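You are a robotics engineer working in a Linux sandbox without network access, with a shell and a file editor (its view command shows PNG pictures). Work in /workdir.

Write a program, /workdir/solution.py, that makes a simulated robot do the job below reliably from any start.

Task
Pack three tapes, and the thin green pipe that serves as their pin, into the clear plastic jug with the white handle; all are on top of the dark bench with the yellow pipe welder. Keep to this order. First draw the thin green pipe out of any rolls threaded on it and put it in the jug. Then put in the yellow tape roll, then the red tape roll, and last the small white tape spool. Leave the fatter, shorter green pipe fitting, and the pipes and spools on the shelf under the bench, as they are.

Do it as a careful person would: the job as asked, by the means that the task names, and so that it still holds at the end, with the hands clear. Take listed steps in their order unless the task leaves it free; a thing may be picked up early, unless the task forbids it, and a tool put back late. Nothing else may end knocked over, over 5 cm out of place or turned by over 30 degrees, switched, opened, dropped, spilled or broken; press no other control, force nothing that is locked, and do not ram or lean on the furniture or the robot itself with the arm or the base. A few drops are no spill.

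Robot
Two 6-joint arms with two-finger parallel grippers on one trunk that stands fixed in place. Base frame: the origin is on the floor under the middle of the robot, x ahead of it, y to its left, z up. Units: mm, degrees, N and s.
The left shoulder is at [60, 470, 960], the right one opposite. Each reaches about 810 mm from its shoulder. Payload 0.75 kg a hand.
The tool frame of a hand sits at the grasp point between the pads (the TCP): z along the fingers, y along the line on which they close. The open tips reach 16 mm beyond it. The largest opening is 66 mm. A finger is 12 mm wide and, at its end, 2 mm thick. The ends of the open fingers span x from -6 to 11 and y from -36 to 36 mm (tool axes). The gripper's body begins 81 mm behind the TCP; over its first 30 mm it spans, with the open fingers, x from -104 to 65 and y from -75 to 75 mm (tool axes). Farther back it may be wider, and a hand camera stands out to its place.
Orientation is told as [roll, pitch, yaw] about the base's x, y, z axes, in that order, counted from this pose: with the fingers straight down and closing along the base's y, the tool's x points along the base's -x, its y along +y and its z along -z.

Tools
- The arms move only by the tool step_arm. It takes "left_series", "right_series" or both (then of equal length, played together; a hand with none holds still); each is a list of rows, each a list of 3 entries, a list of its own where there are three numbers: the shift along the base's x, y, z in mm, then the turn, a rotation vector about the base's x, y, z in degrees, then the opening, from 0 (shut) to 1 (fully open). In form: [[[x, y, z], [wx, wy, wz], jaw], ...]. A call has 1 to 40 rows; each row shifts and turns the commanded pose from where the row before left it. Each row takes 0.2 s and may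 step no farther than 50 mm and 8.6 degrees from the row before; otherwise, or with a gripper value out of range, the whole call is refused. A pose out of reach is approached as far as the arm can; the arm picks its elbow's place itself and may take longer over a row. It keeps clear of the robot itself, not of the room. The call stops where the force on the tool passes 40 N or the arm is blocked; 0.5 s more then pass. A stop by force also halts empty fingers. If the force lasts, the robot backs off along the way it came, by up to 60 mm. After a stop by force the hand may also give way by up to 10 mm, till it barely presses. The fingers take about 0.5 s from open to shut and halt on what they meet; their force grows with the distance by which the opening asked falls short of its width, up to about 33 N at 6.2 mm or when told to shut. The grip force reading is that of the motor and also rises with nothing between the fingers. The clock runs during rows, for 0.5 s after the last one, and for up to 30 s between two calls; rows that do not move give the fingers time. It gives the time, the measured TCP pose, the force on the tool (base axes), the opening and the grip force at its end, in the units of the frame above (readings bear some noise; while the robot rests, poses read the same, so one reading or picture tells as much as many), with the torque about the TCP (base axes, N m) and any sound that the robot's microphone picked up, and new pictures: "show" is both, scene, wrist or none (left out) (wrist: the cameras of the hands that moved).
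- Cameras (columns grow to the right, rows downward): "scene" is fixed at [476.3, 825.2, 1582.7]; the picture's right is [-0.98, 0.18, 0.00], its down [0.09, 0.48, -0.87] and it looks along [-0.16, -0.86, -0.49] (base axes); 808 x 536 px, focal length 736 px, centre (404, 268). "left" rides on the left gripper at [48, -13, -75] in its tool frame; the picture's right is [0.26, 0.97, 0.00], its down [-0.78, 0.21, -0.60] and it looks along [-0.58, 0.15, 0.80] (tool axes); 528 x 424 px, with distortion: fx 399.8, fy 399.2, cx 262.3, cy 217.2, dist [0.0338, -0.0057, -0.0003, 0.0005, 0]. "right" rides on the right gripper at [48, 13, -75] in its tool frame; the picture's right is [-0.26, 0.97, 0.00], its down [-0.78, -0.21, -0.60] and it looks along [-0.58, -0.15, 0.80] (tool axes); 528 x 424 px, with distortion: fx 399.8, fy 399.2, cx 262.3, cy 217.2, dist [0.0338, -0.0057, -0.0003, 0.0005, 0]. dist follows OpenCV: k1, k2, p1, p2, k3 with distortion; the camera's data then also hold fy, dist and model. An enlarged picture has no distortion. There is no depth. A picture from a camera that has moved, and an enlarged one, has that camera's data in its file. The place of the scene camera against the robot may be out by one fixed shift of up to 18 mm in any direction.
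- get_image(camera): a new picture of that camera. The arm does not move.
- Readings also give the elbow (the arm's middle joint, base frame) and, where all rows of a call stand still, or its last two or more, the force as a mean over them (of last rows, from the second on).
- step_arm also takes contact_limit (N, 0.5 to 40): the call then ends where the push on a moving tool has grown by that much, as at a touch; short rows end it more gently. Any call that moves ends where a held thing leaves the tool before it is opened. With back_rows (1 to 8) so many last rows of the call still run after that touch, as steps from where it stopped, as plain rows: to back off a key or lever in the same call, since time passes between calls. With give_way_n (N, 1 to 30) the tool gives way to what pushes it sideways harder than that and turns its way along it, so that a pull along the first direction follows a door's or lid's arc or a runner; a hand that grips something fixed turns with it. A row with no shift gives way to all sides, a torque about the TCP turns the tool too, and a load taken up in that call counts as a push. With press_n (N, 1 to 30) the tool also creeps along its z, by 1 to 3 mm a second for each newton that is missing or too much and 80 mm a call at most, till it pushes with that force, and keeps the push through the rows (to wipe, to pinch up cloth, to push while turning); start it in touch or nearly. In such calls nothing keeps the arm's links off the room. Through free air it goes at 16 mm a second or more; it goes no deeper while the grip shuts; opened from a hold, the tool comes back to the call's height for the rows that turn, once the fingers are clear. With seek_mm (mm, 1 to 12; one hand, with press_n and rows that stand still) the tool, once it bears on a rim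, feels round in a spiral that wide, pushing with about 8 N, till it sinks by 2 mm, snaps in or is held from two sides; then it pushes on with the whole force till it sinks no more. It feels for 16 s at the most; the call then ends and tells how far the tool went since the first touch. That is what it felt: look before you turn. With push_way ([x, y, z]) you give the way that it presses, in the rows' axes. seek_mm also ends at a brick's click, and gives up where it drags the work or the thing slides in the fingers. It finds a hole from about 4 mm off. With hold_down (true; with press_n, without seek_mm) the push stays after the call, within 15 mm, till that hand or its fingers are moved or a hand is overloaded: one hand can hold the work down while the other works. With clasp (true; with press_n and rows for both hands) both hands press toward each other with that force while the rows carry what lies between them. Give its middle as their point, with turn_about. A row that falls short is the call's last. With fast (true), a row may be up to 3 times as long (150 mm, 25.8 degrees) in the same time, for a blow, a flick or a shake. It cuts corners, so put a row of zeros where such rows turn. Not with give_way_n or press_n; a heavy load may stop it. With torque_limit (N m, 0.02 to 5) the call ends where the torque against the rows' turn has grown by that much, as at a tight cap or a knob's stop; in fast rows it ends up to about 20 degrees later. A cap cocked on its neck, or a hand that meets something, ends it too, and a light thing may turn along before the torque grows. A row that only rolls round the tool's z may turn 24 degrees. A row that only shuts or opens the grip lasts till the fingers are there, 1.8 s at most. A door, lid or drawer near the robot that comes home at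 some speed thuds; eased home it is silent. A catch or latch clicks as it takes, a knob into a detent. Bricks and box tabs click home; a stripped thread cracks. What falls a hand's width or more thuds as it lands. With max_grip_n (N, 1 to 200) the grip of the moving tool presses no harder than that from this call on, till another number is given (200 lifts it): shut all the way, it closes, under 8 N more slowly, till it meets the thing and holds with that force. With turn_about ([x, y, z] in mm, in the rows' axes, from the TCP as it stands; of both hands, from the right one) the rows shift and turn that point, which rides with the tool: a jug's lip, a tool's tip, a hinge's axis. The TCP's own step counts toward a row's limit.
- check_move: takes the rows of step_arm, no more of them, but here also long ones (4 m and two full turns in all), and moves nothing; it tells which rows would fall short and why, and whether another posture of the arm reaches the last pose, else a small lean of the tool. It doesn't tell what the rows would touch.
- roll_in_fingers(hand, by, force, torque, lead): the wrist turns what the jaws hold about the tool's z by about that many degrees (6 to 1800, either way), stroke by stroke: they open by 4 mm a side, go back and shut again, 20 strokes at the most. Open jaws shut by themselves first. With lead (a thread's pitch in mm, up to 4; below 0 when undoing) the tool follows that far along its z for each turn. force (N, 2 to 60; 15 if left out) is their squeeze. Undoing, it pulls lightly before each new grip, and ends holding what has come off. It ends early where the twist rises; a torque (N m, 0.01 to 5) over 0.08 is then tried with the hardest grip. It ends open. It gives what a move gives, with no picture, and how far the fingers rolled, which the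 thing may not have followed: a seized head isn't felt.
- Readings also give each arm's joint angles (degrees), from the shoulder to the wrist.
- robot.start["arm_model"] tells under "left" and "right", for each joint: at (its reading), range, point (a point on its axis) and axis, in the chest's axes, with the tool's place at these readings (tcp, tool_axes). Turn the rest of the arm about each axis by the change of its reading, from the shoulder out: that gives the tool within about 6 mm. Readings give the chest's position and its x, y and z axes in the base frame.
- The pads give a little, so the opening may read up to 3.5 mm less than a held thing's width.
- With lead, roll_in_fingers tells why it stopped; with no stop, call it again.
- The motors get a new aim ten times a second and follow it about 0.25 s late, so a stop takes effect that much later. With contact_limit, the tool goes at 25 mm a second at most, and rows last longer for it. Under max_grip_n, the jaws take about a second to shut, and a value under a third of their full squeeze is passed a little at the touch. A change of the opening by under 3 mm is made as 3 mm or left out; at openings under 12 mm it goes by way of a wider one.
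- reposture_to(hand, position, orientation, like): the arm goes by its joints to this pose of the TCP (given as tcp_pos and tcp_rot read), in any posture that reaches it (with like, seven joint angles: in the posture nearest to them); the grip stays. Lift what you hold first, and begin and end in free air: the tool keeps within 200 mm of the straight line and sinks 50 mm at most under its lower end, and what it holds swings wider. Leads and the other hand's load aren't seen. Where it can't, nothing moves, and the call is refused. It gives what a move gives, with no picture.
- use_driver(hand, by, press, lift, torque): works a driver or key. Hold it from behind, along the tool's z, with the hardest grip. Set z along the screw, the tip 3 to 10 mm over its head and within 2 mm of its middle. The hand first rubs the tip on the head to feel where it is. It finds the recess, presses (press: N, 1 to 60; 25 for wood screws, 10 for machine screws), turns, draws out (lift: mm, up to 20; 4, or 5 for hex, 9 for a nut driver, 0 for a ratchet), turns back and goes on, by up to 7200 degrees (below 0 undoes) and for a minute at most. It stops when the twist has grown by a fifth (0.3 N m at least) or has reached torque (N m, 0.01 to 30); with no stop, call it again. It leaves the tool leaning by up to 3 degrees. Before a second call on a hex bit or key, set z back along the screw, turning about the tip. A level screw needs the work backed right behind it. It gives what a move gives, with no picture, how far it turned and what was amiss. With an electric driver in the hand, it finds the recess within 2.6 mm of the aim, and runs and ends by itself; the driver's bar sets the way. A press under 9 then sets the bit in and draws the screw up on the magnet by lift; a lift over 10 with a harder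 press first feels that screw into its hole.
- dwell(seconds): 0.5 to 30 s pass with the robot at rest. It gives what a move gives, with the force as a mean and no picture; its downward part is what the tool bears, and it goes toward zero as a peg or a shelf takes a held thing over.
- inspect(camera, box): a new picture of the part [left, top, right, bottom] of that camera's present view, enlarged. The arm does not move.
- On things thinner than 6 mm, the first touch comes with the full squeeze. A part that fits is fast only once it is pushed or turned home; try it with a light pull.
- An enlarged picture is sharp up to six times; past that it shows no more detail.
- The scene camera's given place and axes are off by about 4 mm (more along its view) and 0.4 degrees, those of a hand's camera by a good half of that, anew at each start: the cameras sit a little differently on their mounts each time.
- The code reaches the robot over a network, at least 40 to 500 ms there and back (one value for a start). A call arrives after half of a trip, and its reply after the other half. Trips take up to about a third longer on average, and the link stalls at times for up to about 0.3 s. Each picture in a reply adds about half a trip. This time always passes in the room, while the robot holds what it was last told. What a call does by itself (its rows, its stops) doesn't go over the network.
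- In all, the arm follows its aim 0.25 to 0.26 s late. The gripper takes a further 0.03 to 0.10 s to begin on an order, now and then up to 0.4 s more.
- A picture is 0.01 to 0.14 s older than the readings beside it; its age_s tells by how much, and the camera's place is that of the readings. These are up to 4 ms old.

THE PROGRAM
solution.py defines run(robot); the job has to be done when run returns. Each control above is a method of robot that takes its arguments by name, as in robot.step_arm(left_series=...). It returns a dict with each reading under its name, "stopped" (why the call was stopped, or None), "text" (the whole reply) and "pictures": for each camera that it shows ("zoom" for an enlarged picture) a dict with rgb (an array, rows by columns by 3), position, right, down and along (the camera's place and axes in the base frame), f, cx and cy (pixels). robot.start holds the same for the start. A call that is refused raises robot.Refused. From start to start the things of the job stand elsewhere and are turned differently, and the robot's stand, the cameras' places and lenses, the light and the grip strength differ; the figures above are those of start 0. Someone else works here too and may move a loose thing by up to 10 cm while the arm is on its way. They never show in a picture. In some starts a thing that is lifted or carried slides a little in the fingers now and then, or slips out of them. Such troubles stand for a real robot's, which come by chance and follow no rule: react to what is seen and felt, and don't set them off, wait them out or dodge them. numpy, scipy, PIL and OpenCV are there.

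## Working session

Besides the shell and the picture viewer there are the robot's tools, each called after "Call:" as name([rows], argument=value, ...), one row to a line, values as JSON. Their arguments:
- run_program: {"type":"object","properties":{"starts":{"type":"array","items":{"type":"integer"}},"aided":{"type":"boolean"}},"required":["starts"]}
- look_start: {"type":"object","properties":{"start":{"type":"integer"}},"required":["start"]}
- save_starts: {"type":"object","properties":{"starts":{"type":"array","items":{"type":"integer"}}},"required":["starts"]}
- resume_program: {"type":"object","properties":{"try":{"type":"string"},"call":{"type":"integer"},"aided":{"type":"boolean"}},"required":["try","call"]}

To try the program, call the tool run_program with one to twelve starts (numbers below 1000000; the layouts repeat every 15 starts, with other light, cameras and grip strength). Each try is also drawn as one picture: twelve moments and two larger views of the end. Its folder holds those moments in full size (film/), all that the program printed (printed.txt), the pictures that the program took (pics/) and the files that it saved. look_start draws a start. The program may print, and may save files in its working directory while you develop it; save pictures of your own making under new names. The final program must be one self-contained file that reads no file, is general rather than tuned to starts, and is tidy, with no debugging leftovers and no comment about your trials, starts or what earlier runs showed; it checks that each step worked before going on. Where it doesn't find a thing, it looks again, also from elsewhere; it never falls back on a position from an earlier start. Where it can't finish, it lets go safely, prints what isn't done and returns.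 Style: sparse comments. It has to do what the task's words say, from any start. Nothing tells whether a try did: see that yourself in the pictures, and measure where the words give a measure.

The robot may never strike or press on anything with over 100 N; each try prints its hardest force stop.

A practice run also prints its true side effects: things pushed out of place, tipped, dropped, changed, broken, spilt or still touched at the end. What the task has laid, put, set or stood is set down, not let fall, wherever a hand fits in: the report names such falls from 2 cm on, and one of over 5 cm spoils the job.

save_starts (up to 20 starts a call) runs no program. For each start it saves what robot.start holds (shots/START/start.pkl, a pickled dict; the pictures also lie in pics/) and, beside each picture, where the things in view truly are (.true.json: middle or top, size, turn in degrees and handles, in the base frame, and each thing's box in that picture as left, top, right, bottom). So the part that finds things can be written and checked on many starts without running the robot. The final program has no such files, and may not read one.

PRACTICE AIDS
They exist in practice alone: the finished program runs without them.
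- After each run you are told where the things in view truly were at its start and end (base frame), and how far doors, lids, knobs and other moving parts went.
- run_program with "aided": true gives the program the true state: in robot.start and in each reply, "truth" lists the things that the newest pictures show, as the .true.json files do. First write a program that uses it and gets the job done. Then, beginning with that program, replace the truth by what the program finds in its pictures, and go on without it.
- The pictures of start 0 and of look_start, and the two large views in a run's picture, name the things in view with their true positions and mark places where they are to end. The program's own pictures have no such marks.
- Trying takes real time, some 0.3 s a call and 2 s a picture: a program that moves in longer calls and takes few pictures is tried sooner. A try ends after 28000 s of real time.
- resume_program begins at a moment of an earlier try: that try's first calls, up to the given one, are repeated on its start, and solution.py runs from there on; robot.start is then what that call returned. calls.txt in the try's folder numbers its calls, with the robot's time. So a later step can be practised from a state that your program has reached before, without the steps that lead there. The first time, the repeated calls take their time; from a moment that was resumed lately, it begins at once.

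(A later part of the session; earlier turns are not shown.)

```bash
cd /workdir && wc -l src/*.py && cat src/a_base.py src/b_shapes.py
```

```text
   93 src/a_base.py
  138 src/b_shapes.py
  181 src/c_view.py
  283 src/d_world.py
  244 src/e_arm.py
  146 src/f_plan.py
  344 src/g_job.py
 1429 total
import contextlib
import itertools

import cv2
import numpy as np
from scipy.spatial.transform import Rotation

ORDER = ("pipe", "yellow", "red", "white")
UP = np.array([0.0, 0.0, 1.0])
FINGERS_DOWN = np.diag([-1.0, 1.0, -1.0])


class Setback(Exception):
    """A step did not work; the job looks again and retries."""


class Unfinished(Exception):
    """The job cannot go on."""


def unit(v):
    v = np.asarray(v, float)
    return v / np.maximum(np.linalg.norm(v, axis=-1, keepdims=True), 1e-9)


def dot(a, b):
    return (a * b).sum(-1)


def rotation(vector):
    return Rotation.from_rotvec(vector, degrees=True).as_matrix()


def turn_of(R):
    return Rotation.from_matrix(R).as_rotvec(degrees=True)


def level(degrees):
    a = np.radians(degrees)
    return np.stack([np.cos(a), np.sin(a), np.zeros_like(a)], -1)


def heading_of(v):
    return np.degrees(np.arctan2(v[..., 1], v[..., 0]))


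def frame_along(z):
    z = unit(z)
    x = unit(np.cross(np.where(abs(z[..., 1:2]) < 0.9, [0, 1, 0], [1, 0, 0]), z))
    return np.stack([x, np.cross(z, x), z], -1)


def ramp(x, zero, one):
    return np.clip((x - zero) / (one - zero), 0, 1)


def grid(*axes):
    return [a.ravel() for a in np.meshgrid(*axes, indexing="ij")]


def length(v):
    return np.linalg.norm(v, axis=-1)


def angle_between(a, b):
    return np.degrees(np.arccos(np.clip(dot(unit(a), unit(b)), -1, 1)))


def over(x, start, scale):
    """A cost that sets in where x passes start, in the direction of scale."""
    return np.maximum((x - start) / scale, 0) ** 2


def euler(*angles):
    return Rotation.from_euler("ZYZ", np.stack(np.broadcast_arrays(*angles), -1), degrees=True).as_matrix()


def hand_axes(heading, tilt, spin=0):
    """Tool axes with the fingers leaning from straight down toward a heading."""
    return euler(heading, -np.asarray(tilt), spin) @ FINGERS_DOWN


def placed(points, p, R):
    return p[..., None, :] + points @ np.swapaxes(R, -1, -2)


def held(p, R, pose):
    """A pose in the axes of a hand at p and R."""
    return R.T @ (pose[0] - p), R.T @ pose[1]


def carried(p, R, hold):
    return p + R @ hold[0], R @ hold[1]
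def cylinder_distance(q, radius, hole, height):
    r = np.hypot(q[..., 0], q[..., 1])
    a, b = np.maximum(r - radius, hole - r), abs(q[..., 2]) - height / 2
    return np.hypot(np.maximum(a, 0), np.maximum(b, 0)) + np.minimum(np.maximum(a, b), 0)


def box_points(box, step):
    q = np.stack(grid(*(np.linspace(lo, hi, int((hi - lo) / step) + 2) for lo, hi in box.T)), -1)
    return q[((q == box[0]) | (q == box[1])).any(1)]


def circle(radius, z, step):
    n = max(8, int(2 * np.pi * radius / step))
    out = level(np.arange(n) * 360 / n)
    return radius * out + z * UP, np.cross(UP, out), out, 2 * np.pi * radius / n


def side_lines(eye, low, high, height, step):
    n = max(2, int(height / step))
    t = np.tile((np.arange(n) + 0.5) / n, 2)
    radius = low + (high - low) * (eye[:, 2] / height + 0.5)
    cosine = radius / np.maximum(np.hypot(eye[:, 0], eye[:, 1]), 1e-6)
    half = np.degrees(np.arccos(np.clip(cosine, -1, 1)))
    out = level(heading_of(eye)[:, None] + half[:, None] * np.repeat([-1, 1], n))
    q = (low + (high - low) * t)[:, None] * out + (t[:, None] - 0.5) * height * UP
    return q, unit((high - low) * out + height * UP), out, height / n * (cosine < 1)[:, None]


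def join(eye, parts, clear_parts):
    """Outline points, their outward normals across the view, their lengths, and which are of clear plastic."""
    points, normals, lengths, clear = [], [], [], []
    for k, (q, along, out, ds) in enumerate(parts):
        across = np.cross(along, unit(eye[:, None] - q))
        points.append(np.broadcast_to(q, across.shape))
        normals.append(unit(across) * np.sign(dot(across, out))[..., None])
        lengths.append(ds * length(across))
        clear.append(np.full(across.shape[1], k < clear_parts))
    return np.hstack(points), np.hstack(normals), np.hstack(lengths), np.hstack(clear)


class Ring:
    """A roll, spool or pipe: a hollow cylinder about its own z."""

    def __init__(self, colour, radius, hole, height, core, floors):
        self.colour, self.radius, self.hole, self.height, self.core, self.floors = colour, radius, hole, height, core, floors
        self.mark, self.mark_size = np.zeros(3), radius
        self.points = np.vstack([circle(radius, z, 12)[0] for z in np.linspace(-0.5, 0.5, int(height / 20) + 2) * height])

    def distance(self, q):
        return cylinder_distance(q, self.radius, self.hole, self.height)

    def rest_height(self, R):
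        return self.height / 2 * abs(R[..., 2, 2]) + self.radius * length(R[..., 2, :2])

    def stances(self):
        """Ways to stand, the likeliest first: axes, and the heights over the bench of what it may stand on."""
        slim = self.height > 2 * self.radius
        return [(np.eye(3)[None], self.floors), (euler(np.arange(0, 180, 10), 90, 0), [0, 18] if slim else [0]),
                (euler(*grid(np.arange(0, 360, 20), [30, 50, 72] if slim else [18, 36, 65]), 0), [0])]

    def outline(self, eye, step):
        parts = [side_lines(eye, self.radius, self.radius, self.height, step)]
        for end in (-1, 1):
            q, along, out, ds = circle(self.radius, end * self.height / 2, step)
            cap = end * eye[:, None, 2] > self.height / 2
            wall = dot(out, eye[:, None] - q) > 0
            parts.append((q, along, out + end * UP, ds * (cap != wall)))
        if self.core:
            q, along, out, ds = circle(self.core, 0, step)
            face = np.sign(eye[:, None, 2:]) * self.height / 2 * UP
            facing = (abs(eye[:, 2:]) - self.height / 2) / length(eye)[:, None]
            parts.append((q + face, along, -out, ds * ramp(facing, 0.1, 0.3)))
        return join(eye, parts, 0)


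class Jug:
    """A clear, slightly conical beaker with a white handle toward its own x."""

    colour, radius, foot, height, wall, floor, tube = "white", 58.4, 51.0, 150.0, 2.0, 4.0, 6.0
    handle = np.array([[58, 0, 53.8], [83, 0, 53.8], [90, 0, 51], [93, 0, 43], [93, 0, -25],
                       [90, 0, -33], [83, 0, -36.2], [55, 0, -36.2]], float)
    points = np.vstack([circle(radius, height / 2, 20)[0], circle(foot, -height / 2, 20)[0], handle])
    mark, mark_size, floors = handle[3:5].mean(0), tube, [0]

    def stances(self):
        return [(euler(np.arange(0, 360, 12), 0, 0), self.floors)]

    def rest_height(self, R):
        return self.height / 2 * R[..., 2, 2]

    def distance(self, q):
        lo, hi = self.handle.min(0) - self.tube, self.handle.max(0) + self.tube
        grip = length(q - np.clip(q, [0, lo[1], -self.height / 2], hi))
        return np.minimum(cylinder_distance(q, self.radius, -self.radius, self.height), grip)

    def lowest(self, off_axis, margin):
        """How far over its foot a point can be let down, this far from the axis."""
        wall = (off_axis + margin + self.wall - self.foot) / (self.radius - self.foot) * self.height
        return np.clip(wall, self.floor, self.height + margin)

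    def outline(self, eye, step):
        body = [side_lines(eye, self.foot, self.radius, self.height, step),
                circle(self.radius, self.height / 2, step)]
        q, along, out, ds = circle(self.foot, -self.height / 2, step)
        body.append((q, along, out, ds * (dot(out, eye[:, None] - q) > 0)))
        lengths = np.r_[0, np.cumsum(length(np.diff(self.handle, axis=0)))]
        s = np.arange(step / 4, lengths[-1], step / 2)
        line = np.stack([np.interp(s, lengths, c) for c in self.handle.T], -1)
        along = unit(np.gradient(line, axis=0))
        out = unit(np.cross(along, eye[:, None] - line))
        return join(eye, body + [(line + k * self.tube * out, along, k * out, step / 2) for k in (-1, 1)], len(body))


class Fitting(Ring):
    def stances(self):
        return super().stances()[:1]


SHAPES = {"jug": Jug(),
          "yellow": Ring("yellow", 31, 16, 19, 20.3, [0, 17.7, 36]),
          "pipe": Ring("green", 9.9, 6.5, 110, None, [0]),
          "red": Ring("red", 31, 16, 19, 20.3, [0, 17.2, 36]),
          "white": Ring("white", 28, 10, 16.5, 12.5, [0, 19, 38]),
          "fitting": Fitting("green", 20, 12, 24, None, [0, 20, 40, 60, 80])}

# A finger's cross-sections in tool axes: z, least x, greatest x, inner and outer face beyond half the opening.
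FINGER = np.array([[16, -2, 9, 0, 2], [0, -6.5, 12, 0.5, 9], [-20, -14, 17, 2.5, 17],
                   [-45, -25, 27, 5, 26], [-55, -26, 28, 6, 27], [-73, -19, 19, 6, 27]], float)
FINGER_BOXES = [np.array([[a[1], a[3], a[0] - 12], [a[2], a[4], a[0] + 10]]) for a in FINGER[1:5]]
# The right hand's rail, cameras, motor and wrist as boxes in tool axes.
HAND = np.array([[[-22, -75, -96], [22, 75, -73]], [[20, -1, -100], [66, 27, -70]], [[-115, -22, -134], [-20, 22, -92]],
                 [[-38, -38, -135], [32, 38, -96]], [[-32, -34, -225], [32, 34, -135]]], float)


def finger_points(opening, sign, heights, across=2):
    z, u, v = grid(heights, np.linspace(0, 1, across), [0, 1])
    x0, x1, inner, outer = (np.interp(-z, -FINGER[:, 0], c) for c in FINGER.T[1:])
    return np.stack([x0 + u * (x1 - x0), sign * (opening / 2 + inner + v * (outer - inner)), z], -1)
```

```bash
cd /workdir && cat src/c_view.py
```

```text
class View:
    """One picture with its colour maps."""

    def __init__(self, picture):
        rgb = picture["rgb"].astype(np.float32)
        self.f, self.centre = picture["f"], np.array([picture["cx"], picture["cy"]], float)
        if picture.get("dist") is not None:
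            K = np.array([[self.f, 0, picture["cx"]], [0, picture["fy"], picture["cy"]], [0, 0, 1]])
            square = K.copy()
            square[1, 1] = self.f
            maps = cv2.initUndistortRectifyMap(K, np.array(picture["dist"]), None, square, rgb.shape[1::-1], cv2.CV_32FC1)
            rgb = cv2.remap(rgb, *maps, cv2.INTER_LINEAR, borderMode=cv2.BORDER_REPLICATE)
        self.eye = np.array(picture["position"], float)
        self.axes = Rotation.from_matrix(np.transpose([picture[k] for k in ("right", "down", "along")])).as_matrix()
        self.told = self.eye, self.axes
        self.rgb = cv2.GaussianBlur(rgb, (0, 0), 0.8)
        hue, sat, val = cv2.split(cv2.cvtColor(self.rgb / 255, cv2.COLOR_RGB2HSV))
        vivid = ramp(val, 0.05, 0.12)
        self.colour = {
            "yellow": ramp(hue, 31, 41) * ramp(hue, 85, 70) * ramp(sat, 0.33, 0.52) * vivid,
            "red": ramp(abs((hue + 178) % 360 - 180), 18, 10) * ramp(sat, 0.42, 0.62) * vivid,
            "green": ramp(hue, 85, 108) * ramp(hue, 180, 163) * ramp(sat, 0.19, 0.35) * vivid,
            "white": np.log(self.rgb.min(2) + 12) / 0.5}
        self.pale = ramp(sat, 0.42, 0.3)
        self.light = np.log(self.rgb.mean(2) + 25)
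        self.open = np.zeros(hue.shape, np.float32)
        self.open[2:-2, 2:-2] = 1

    def correct(self, pivot, shift, turn):
        self.eye, self.axes = pivot + shift + turn @ (self.told[0] - pivot), turn @ self.told[1]

    def project(self, points):
        q = (points - self.eye) @ self.axes
        return self.centre + self.f * q[..., :2] / np.maximum(q[..., 2:], 1)

    def ray(self, uv):
        q = (np.asarray(uv, float) - self.centre) / self.f
        return np.concatenate([q, np.ones_like(q[..., :1])], -1) @ self.axes.T

    def pixel(self, point):
        return np.maximum((point - self.eye) @ self.axes[:, 2], 20) / self.f

    def cover(self, points):
        points = points[(points - self.eye) @ self.axes[:, 2] > 8]
        if len(points) > 2:
            cv2.fillConvexPoly(self.open, cv2.convexHull(np.clip(self.project(points), -9000, 9000).astype(np.int32)), 0)

    def sample(self, image, points):
        uv = self.project(points).astype(np.float32)
        flat = np.resize(uv, (-(-uv.size // 2048), 1024, 2))
        values = cv2.remap(image, flat, None, cv2.INTER_LINEAR)
        return values.reshape(-1, *image.shape[2:])[:uv.size // 2].reshape(uv.shape[:-1] + image.shape[2:])

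    def colour_step(self, colour, inner, outer):
        step = self.sample(self.colour[colour], inner) - self.sample(self.colour[colour], outer)
        return np.clip(step, 0, 1) * (self.sample(self.pale, inner) if colour == "white" else 1)

    def outline(self, shape, p, R, step):
        q, n, span, clear = shape.outline(np.einsum("nji,nj->ni", R, self.eye - p), step)
        back = R.transpose(0, 2, 1)
        return p[:, None] + q @ back, n @ back, span, clear

    def exposed(self, shape, p, R, others, step):
        """The outline at one pose, and which of its points no other thing hides."""
        q, n, span, clear = self.outline(shape, p[None], R[None], step)
        keep = span[0] > 0
        q, n, span, clear = q[0, keep], n[0, keep], span[0, keep], clear[keep]
        bare = np.ones(len(q), bool)
        sight = q[:, None] + unit(self.eye - q)[:, None] * np.geomspace(3, max(length(self.eye - p) - 40, 10), 36)[:, None]
        for distance in others:
            bare &= distance(sight).min(1) > -0.7
        return q, n, span, clear, bare

    def score(self, colour, q, n, span, gap):
        seen = span * self.sample(self.open, q + gap * n) * self.sample(self.open, q - gap * n)
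        hits = seen * self.colour_step(colour, q - gap * n, q + gap * n)
        return hits.sum(-1) / (0.6 * seen.sum(-1) + 0.4 * span.sum(-1) + 1e-6)

    def scores(self, shape, p, R, gap):
        """How well each of many rough poses matches the picture."""
        scores = []
        for k in range(0, len(p), 2000):
            q, n, span, clear = self.outline(shape, p[k:k + 2000], R[k:k + 2000], 12)
            scores.append(self.score(shape.colour, q[:, ~clear], n[:, ~clear], span[:, ~clear], gap))
        return np.concatenate(scores)

    def blobs(self, shape, points):
        """How much a spot of a shape's colour and size stands out at each point."""
        image, values = self.colour[shape.colour], np.zeros(len(points))
        sizes = np.exp2(np.log2(shape.mark_size / self.pixel(points)).round())
        for size in np.unique(sizes[sizes < 200]):
            shrink = max(1.0, size / 4)
            small = cv2.resize(image, None, fx=1 / shrink, fy=1 / shrink, interpolation=cv2.INTER_AREA)
            near, wide = (cv2.GaussianBlur(small, (0, 0), k * size / shrink) for k in (0.7, 2.2))
            values[sizes == size] = self.sample(cv2.resize(near - wide, image.shape[::-1]), points[sizes == size])
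        return values

    def guesses(self, shape, axes, floors, places, count):
        """The best rough poses over places on the bench, each apart from the others."""
        marks = np.vstack([places + (floor + shape.rest_height(axes).mean() + shape.mark[2]) * UP for floor in floors])
        strength = self.blobs(shape, marks)
        best = np.argsort(-strength)[:min(18000 // len(axes), 5000, (strength > 0.015).sum())]
        if len(best):
            mark, R = grid(best, np.arange(len(axes)))
            rise = shape.rest_height(axes) - shape.rest_height(axes).mean()
            p, R = marks[mark] + rise[R, None] * UP - axes[R] @ shape.mark, axes[R]
            score = self.scores(shape, p, R, max(3.0, 1.5 * self.pixel(marks[best[0]])))
            for _ in range(count):
                k = score.argmax()
                if score[k] > 0.12:
                    yield p[k], R[k]
                score[length(p - p[k]) < 15] = 0

    def nearby(self, shape, p, R, others, spread):
        """The best match among shifts across the line of sight."""
        q, n, span, clear, bare = self.exposed(shape, p, R, others, 6)
        keep, stride = bare & ~clear, max(1.5, spread / 5)
        if not keep.any():
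            return p
        steps = np.arange(-np.ceil(3 * spread / stride), np.ceil(3 * spread / stride) + 1) * stride
        shifts = np.stack(grid(steps, steps, [0]), -1) @ frame_along(p - self.eye).T
        score = self.score(shape.colour, q[keep] + shifts[:, None], n[keep], span[keep], max(stride, 1.5 * self.pixel(p)))
        return p + shifts[(score - 0.012 * (length(shifts) / spread) ** 2).argmax()]

    def edges(self, shape, p, R, reach, others):
        """Edge strength along the normals of a shape's outline."""
        pixel = self.pixel(p)
        q, n, span, clear, bare = self.exposed(shape, p, R, others, max(2.5, 2 * pixel))
        stride = max(0.35 * pixel, reach / 40)
        t = np.arange(-np.ceil(reach / stride), np.ceil(reach / stride) + 1) * stride
        at = q[:, None] + t[:, None] * n[:, None]
        near, far = max(0.8 * pixel, stride) * n[:, None], max(2 * pixel, 0.9) * n[:, None]
        slope = np.linalg.norm(self.sample(self.rgb, at + near) - self.sample(self.rgb, at - near), axis=-1)
        strength = self.colour_step(shape.colour, at - far, at + far) * ramp(slope, 2, 10)
        if clear.any():
            faint = abs(self.sample(self.light, at + near) - self.sample(self.light, at - near))
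            slope[clear] = faint[clear]
            strength[clear] = 0.6 * ramp(faint[clear], 0.008, 0.05)
        peak = np.zeros(slope.shape, bool)
        peak[:, 1:-1] = (slope[:, 1:-1] > slope[:, :-2]) & (slope[:, 1:-1] >= slope[:, 2:])
        free = self.sample(self.open, at + far) * self.sample(self.open, at - far)
        return q, n, t, strength * peak * free, span * bare * free[:, len(t) // 2], span, clear

    def fit(self, shape, p, R, others=(), sway=4.0, reach=6.0):
        """Refines a pose on the picture's edges; sway is the doubt about its tilt in degrees."""
        start, R0, pixel = p, R, self.pixel(p)
        doubt = np.diag(1 / np.square([40, 40, 40, sway, sway, 30]))
        for width in np.geomspace(max(reach, 4 * pixel), max(1.5, 2.5 * pixel), 4):
            pose = p, R
            q, n, t, strength, seen, span, clear = self.edges(shape, p, R, width, others)
            J = np.hstack([n, np.radians(np.cross(q - p, n))])
            own = np.kron(np.eye(2), R)
            prior, pull = own @ doubt @ own.T, np.r_[start - p, turn_of(R0 @ R.T)]
            change = np.zeros(6)
            for sigma in np.geomspace(width / 1.5, width / 4, 6):
                like = strength ** 2 * np.exp(-0.5 * ((t - (J @ change)[:, None]) / sigma) ** 2)
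                mass = like.sum(1)
                weight = seen / 10 * mass / (mass + 0.15) / (0.25 + 0.25 * pixel ** 2)
                information = J.T @ (weight[:, None] * J)
                change = np.linalg.solve(information + prior, J.T @ (weight * (like @ t) / (mass + 1e-9)) + prior @ pull)
            p, R = p + change[:3], rotation(change[3:]) @ R
        miss, close = abs(t - (J @ change)[:, None]), max(0.8, 1.2 * pixel)
        hit = (strength * (miss < close)).max(1, initial=0)
        if clear.any():
            _, _, t, strength, *_ = self.edges(shape, *pose, 8 * close, others)
            hit -= clear * 0.7 * (strength * (abs(t) > 2 * close)).sum(1) / 6
        match = [(hit * seen)[part].sum() / (seen[part].sum() + 1e-6) for part in (~clear, clear)]
        shown = [seen[part].sum() / (span[part].sum() + 1e-6) for part in (~clear, clear)]
        return Sighting(p, R, information, match, shown)


class Sighting:
    """A fitted pose. Match and shown are shares of the coloured outline, and of the clear one."""

    def __init__(self, p, R, information, match, shown):
        self.p, self.R, self.information = p, R, information
        self.shown = np.mean(shown) if shown[1] > 0 else shown[0]
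        self.match = match[0]
        if shown[1] > 0:
            self.match = (shown[0] * match[0] + shown[1] * min(2 * match[1], 0.75)) / (shown[0] + shown[1])
        self.evidence = (self.match - 0.3) * self.shown
```

```bash
cd /workdir && cat src/d_world.py
```

```text
class Belief:
    """A Kalman filter over the things' poses, the bench's height and the arms' errors. An arm's error is made of
    the offsets of its joints, a part that drifts with its posture, and the error of its camera's mount."""

    DRIFT = np.repeat([2.5, 0.6], 3)
    ARM = np.r_[1.1, 0.3, 0.3, 2.8, 1.2, 1.9, DRIFT, np.repeat([1.8, 0.3], 3)]

    def __init__(self):
        doubts = {"left": self.ARM, "right": self.ARM, "bench": [30], **{name: np.zeros(6) for name in SHAPES}}
        parts = np.split(np.eye(sum(map(len, doubts.values()))), np.cumsum([len(d) for d in doubts.values()]))
        self.part = dict(zip(doubts, parts))
        self.spread = np.diag(np.concatenate(list(doubts.values())) ** 2.0)
        self.state, self.pose = 860 * self.part["bench"][0], {}

    def blur(self, part, keep, doubt):
        fade = 1 - (1 - keep) * part.sum(0)
        self.state, self.spread = fade * self.state, np.outer(fade, fade) * self.spread + part.T @ np.diag(np.square(doubt)) @ part

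    def doubt(self, H):
        return np.sqrt(np.diag(H @ self.spread @ H.T))

    def weight(self, H, information):
        return np.linalg.solve(information @ H @ self.spread @ H.T + np.eye(len(H)), information)

    def surprise(self, H, information, residual):
        return residual @ self.weight(H, information) @ residual

    def update(self, H, information, residual):
        gain = self.spread @ H.T @ self.weight(H, information)
        change = gain @ residual
        self.state, self.spread = self.state + change, self.spread - gain @ H @ self.spread
        self.spread = (self.spread + self.spread.T) / 2
        for name, (p, R) in self.pose.items():
            shift, turn = np.split(self.part[name] @ change, 2)
            self.pose[name] = p + shift, rotation(turn) @ R


class World:
    """What the robot knows of the bench, and the looking that keeps it up to date."""

    def __init__(self, robot):
        self.robot, self.reply, self.belief = robot, robot.start, Belief()
        self.pose, self.lost, self.resting, self.packed = self.belief.pose, set(SHAPES), set(), []
        self.arms = {side: Arm(self, side) for side in ("left", "right")}
        self.back, self.first_eye, self.home = 0, {}, {}

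    @property
    def bench(self):
        return self.belief.part["bench"][0] @ self.belief.state

    def other(self, arm):
        return self.arms["left" if arm.side == "right" else "right"]

    def loose(self):
        """The things that are neither held nor packed."""
        return [name for name in SHAPES if name not in self.packed and not any(name in arm.load for arm in self.arms.values())]

    def call(self, tool, **options):
        before = {arm: arm.read("joint angles") for arm in self.arms.values()}
        reply = getattr(self.robot, tool)(**options)
        self.reply = {**self.reply, **reply}
        for arm, angles in before.items():
            keep = np.exp(-length(arm.read("joint angles") - angles) / 250)
            self.belief.blur(self.belief.part[arm.side][6:12], keep, np.sqrt(1 - keep ** 2) * Belief.DRIFT)
            arm.error = self.errors(arm, 0) @ self.belief.state
        return reply

    def errors(self, arm, mount):
        """How the hand's error, or with mount that of its camera, follows from the filter's state."""
        return np.hstack([arm.jacobian(), np.eye(6), mount * np.kron(np.eye(2), arm.reading()[1])]) @ self.belief.part[arm.side]

    def place(self, name, pose, mm, degrees):
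        self.pose[name] = pose
        self.belief.blur(self.belief.part[name], 0, np.repeat([mm, degrees], 3))
        self.resting.discard(name)

    def touch(self, names, mm, degrees):
        for name in names:
            self.belief.blur(self.belief.part[name], 1, np.repeat([mm, degrees], 3))
            self.resting.discard(name)

    def drop(self, arm):
        """What has left a hand is to be sought on the bench below it."""
        poses = {name: carried(*arm.pose(), hold) for name, hold in arm.load.items()}
        fall = min(p[2] - SHAPES[name].rest_height(R) for name, (p, R) in poses.items()) - self.bench
        for name, (p, R) in poses.items():
            self.place(name, (p - fall * UP, R), 10, 8)
        self.lost.update(poses)
        arm.load = {}

    def distance_to(self, name):
        p, R = self.pose[name]
        return lambda q: SHAPES[name].distance((q - p) @ R)

    def obstacles(self, arm):
        """Behind the things the bench is taken to be full of tools. The fitting sits on a stand."""
        other = self.other(arm)
        yield "bench", lambda q: q[..., 2] - self.bench - (SHAPES["jug"].height if "jug" in self.lost else 0)
        yield "tools", lambda q: length(np.maximum(q[..., ::2] * [-1, 1] + [self.back, -self.bench - 100], 0))
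        yield "arm", lambda q: other.whole_distance(q) - 8
        for name in self.loose():
            if name == "fitting" and name in self.pose:
                yield name, lambda q: cylinder_distance(q - self.pose["fitting"][0] + 88 * UP, 26, -26, 200)
            elif name in self.pose:
                yield name, self.distance_to(name)

    def spots(self, near):
        """Places along the bench, no nearer to its edge than the stack or the jug was found."""
        x, front = self.home["yellow"][0], self.home["jug"][0] - 12
        return np.stack(grid(np.arange(x, max(min(x, front), x - 45) - 1, -15), self.home["yellow"][1] + np.arange(-60, 370, 20.0), [near[2]]), -1)

    def view(self, arm):
        view = View(self.call("get_image", camera=arm.side)["pictures"][arm.side])
        self.aim(view, arm)
        for sign in (-1, 1):
            view.cover(placed(finger_points(arm.read("gripper_width") - 3, sign, FINGER[:5, 0]), *arm.pose()))
        return view

    def aim(self, view, arm):
        for each in self.arms.values():
            each.error = self.errors(each, 0) @ self.belief.state
        shift, turn = np.split(self.errors(arm, 1) @ self.belief.state, 2)
        view.correct(arm.reading()[0], shift, rotation(turn))

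    def screens(self, arm, name):
        """What may hide parts of a thing from a hand's camera."""
        for each in self.arms.values():
            self.pose.update({thing: carried(*each.pose(), hold) for thing, hold in each.load.items()})
        solid = [k for k in self.pose if k not in (name, "jug", *self.packed, *self.lost)]
        return [self.distance_to(k) for k in solid] + [lambda q: self.other(arm).whole_distance(q) - 3]

    def sensitivity(self, arm, name):
        lever = np.eye(6)
        lever[:3, 3:] = np.radians(np.cross(np.eye(3), self.pose[name][0] - arm.reading()[0])).T
        return self.belief.part[name] - lever @ self.errors(arm, 1)

    def evidence(self, arm, name, sighting):
        p, R = self.pose[name]
        softened = np.linalg.solve(np.eye(6) + sighting.information * np.repeat([0.5, 0.3], 3), sighting.information)
        return self.sensitivity(arm, name), softened, np.r_[sighting.p - p, turn_of(sighting.R @ R.T)]

    def track(self, view, arm, name):
        shape, (p, R), screens = SHAPES[name], self.pose[name], self.screens(arm, name)
        doubt = self.belief.doubt(self.sensitivity(arm, name))
        start = view.nearby(shape, p, R, screens, np.clip(doubt[:3].max(), 4, 20))
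        return view.fit(shape, start, R, screens, np.clip(doubt[3:5].max(), 4, 12))

    def search(self, view, name, near, radius, screens=()):
        """The most convincing sighting of a thing on the bench around a point, or in the jug there."""
        shape, found, inside = SHAPES[name], [], radius < SHAPES["jug"].radius
        places = np.stack(grid(*[np.arange(-radius, radius, 4.0)] * 2, [0]), -1)
        places = places[length(places) < radius] + np.r_[near[:2], self.bench]
        framed = (abs(view.project(places) - view.centre) < view.centre + 40 / view.pixel(places)[:, None]).all(1)
        places = places[framed & (unit(view.eye - places)[:, 2] > 0.3)]
        leeway = 10 + 2 * self.belief.doubt(self.belief.part["bench"])[0]
        for order, (axes, floors) in enumerate(shape.stances() if len(places) else ()):
            floors = [0, 20, 40, 60] if inside else floors
            for p, R in view.guesses(shape, axes, floors, places, 8 if name == "jug" else 3):
                sighting = view.fit(shape, p, R, screens, 10 if order else 3, 9)
                floor, slack = sighting.p[2] - shape.rest_height(sighting.R) - self.bench, leeway + 15 * view.pixel(p)
                if -slack < floor < max(floors) + 20 * (order > 0) + slack and self.convincing(view, name, sighting, order, inside):
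                    found.append((sighting.evidence - 0.06 * order - 0.08 * length((p - near)[:2]) / radius, sighting))
            if any(each.evidence > 0.3 for _, each in found):
                break
        best = max(found, key=lambda pair: pair[0])[1] if found else None
        return self.swivelled(view, best, screens) if best and name == "jug" else best

    def swivelled(self, view, sighting, screens):
        """The handle alone hardly tells how the jug is turned, so other turns about it are tried."""
        jug = SHAPES["jug"]
        turned = rotation(np.array([-21, -14, -7, 7, 14, 21])[:, None] * UP) @ sighting.R
        fits = [view.fit(jug, sighting.p + (sighting.R - R) @ jug.mark, R, screens, 3) for R in turned]
        return max([sighting, *fits], key=lambda each: each.evidence)

    def convincing(self, view, name, sighting, order, inside):
        """Many bright strips look like the spool's side, and the two green things look like each other."""
        if name == "white" and abs(unit(view.eye - sighting.p) @ sighting.R[:, 2]) < 0.4:
            return False
        twin = {"pipe": "fitting", "fitting": "pipe"}.get(name)
        if twin in self.pose and twin not in self.lost and self.distance_to(twin)(sighting.p) < 20:
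            return False
        if name == "jug":
            return sighting.match > 0.48 and sighting.shown > 0.45 and angle_between(sighting.R[:, 2], UP) < 9
        return sighting.match > (0.4 if inside else 0.54) and sighting.shown > (0.6 if order or name == "fitting" else 0.28)

    def rest(self, name):
        """A thing that seems to stand flat on the bench, or on rolls, is taken to do so exactly."""
        (p, R), part = self.pose[name], self.belief.part[name]
        axis = R[:, 2] * np.sign(R[2, 2])
        H, information = np.vstack([part[2] - self.belief.part["bench"], part[3:5]]), np.diag([0.7, 3, 3])
        residuals = [np.r_[self.bench + floor + SHAPES[name].height / 2 - p[2], np.degrees(np.cross(axis, UP))[:2]]
                     for floor in SHAPES[name].floors]
        likely = [r for r in residuals if self.belief.surprise(H, information, r) < 14]
        if len(likely) == 1 and axis[2] > 0.97 and name != "fitting":
            self.belief.update(H, information, likely[0])
            self.resting.add(name)

    def beneath(self, name):
        p = self.pose[name][0]
        return [k for k in ORDER[1:] if k in self.loose() and k in self.pose and length((self.pose[k][0] - p)[:2]) < 25
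                and self.pose[k][0][2] < p[2] - 8]

    def suppose_beneath(self, name):
        """A roll that lies high is taken to hide those that come later and have not been seen."""
        p, R = self.pose[name]
        for later in ORDER[ORDER.index(name) + 1:]:
            p = p - 18 * UP
            if p[2] > self.bench and later in self.lost and abs(R[2, 2]) > 0.95:
                self.place(later, (p, np.eye(3)), 5, 3)

    def sight(self, view, arm, name, near):
        """Follows a known thing in a picture. Seeks it where it ought to show and does not, or where it is wanted."""
        if name in self.pose:
            sighting = self.track(view, arm, name)
            in_place = self.belief.surprise(*self.evidence(arm, name, sighting)) < 25
            margin = sighting.match - (0.48 if SHAPES[name].colour == "white" or name in self.lost else 0.4)
            if in_place and margin > 0 and sighting.shown > 0.22:
                return sighting
            if sighting.shown > 0.55 and not (in_place and margin > -0.1) and name not in self.lost and name != "fitting":
                self.lost.update([name, *self.beneath(name)])
                near = near or (self.pose[name][0], 135)
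        sighting = near and self.search(view, name, *near, self.screens(arm, name))
        if sighting:
            self.lost.update(self.beneath(name) if name in self.pose else ())
            self.place(name, (sighting.p, sighting.R), 40, 15)
            if name == "jug" and sighting.evidence < 0.36:
                self.first_eye[name] = view.eye
        return sighting

    def accept(self, name):
        self.lost.discard(name)
        self.first_eye.pop(name, None)
        self.back = max(self.back, self.pose[name][0][0] + {"jug": 65, "fitting": 0}.get(name, 100))
        if name not in self.resting:
            self.rest(name)
        if name in ORDER[1:]:
            self.suppose_beneath(name)
        if name not in self.home or length(self.home[name] - self.pose[name][0]) < 15:
            self.home[name] = self.pose[name][0]

    def look(self, arm, **wanted):
        """Takes a picture with a hand's camera and returns the things seen. Wanted ones come with a point and a radius."""
        view, seen = self.view(arm), []
        for name in sorted(self.loose(), key=lambda name: name in self.lost):
            sighting = self.sight(view, arm, name, wanted.get(name))
            if sighting:
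                self.belief.update(*self.evidence(arm, name, sighting))
                if length(view.eye - self.first_eye.get(name, 0)) > 60:
                    self.accept(name)
                else:
                    self.lost.add(name)
                self.aim(view, arm)
                seen.append(name)
        for name in arm.load:
            sighting = self.track_held(view, arm, name)
            if sighting.match > 0.5 and sighting.shown > 0.25:
                arm.load[name] = held(*arm.pose(), (sighting.p, sighting.R))
                seen.append(name)
        return seen

    def check(self, arm):
        """Looks, with the other hand if that is aloft, whether something has been moved."""
        before, other = {name: self.pose[name][0] for name in self.loose() if name not in self.lost}, self.other(arm)
        seen = self.look(other if other.aloft() else arm)
        for name, p in before.items():
            if name == "jug" and name in self.lost or name in seen and length(self.pose[name][0] - p) > 16:
                raise Setback(f"the {name} one has been moved")

    def track_held(self, view, arm, name):
        shape, screens = SHAPES[name], self.screens(arm, name)
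        p, R = self.pose[name]
        return view.fit(shape, view.nearby(shape, p, R, screens, 4), R, screens, 10)

    def in_jug(self, name):
        p, R = self.pose["jug"]
        offset = (self.pose[name][0] - p) @ R
        return length(offset[:2]) < SHAPES["jug"].radius - 8 and offset[2] < SHAPES["jug"].height / 2 - 20

    def hint(self, name):
        """Where the scene camera seems to see a thing."""
        view = View(self.call("get_image", camera="scene")["pictures"]["scene"])
        sighting = self.search(view, name, np.array([430.0, 0, 0]), 420)
        return sighting.p if sighting else None
```

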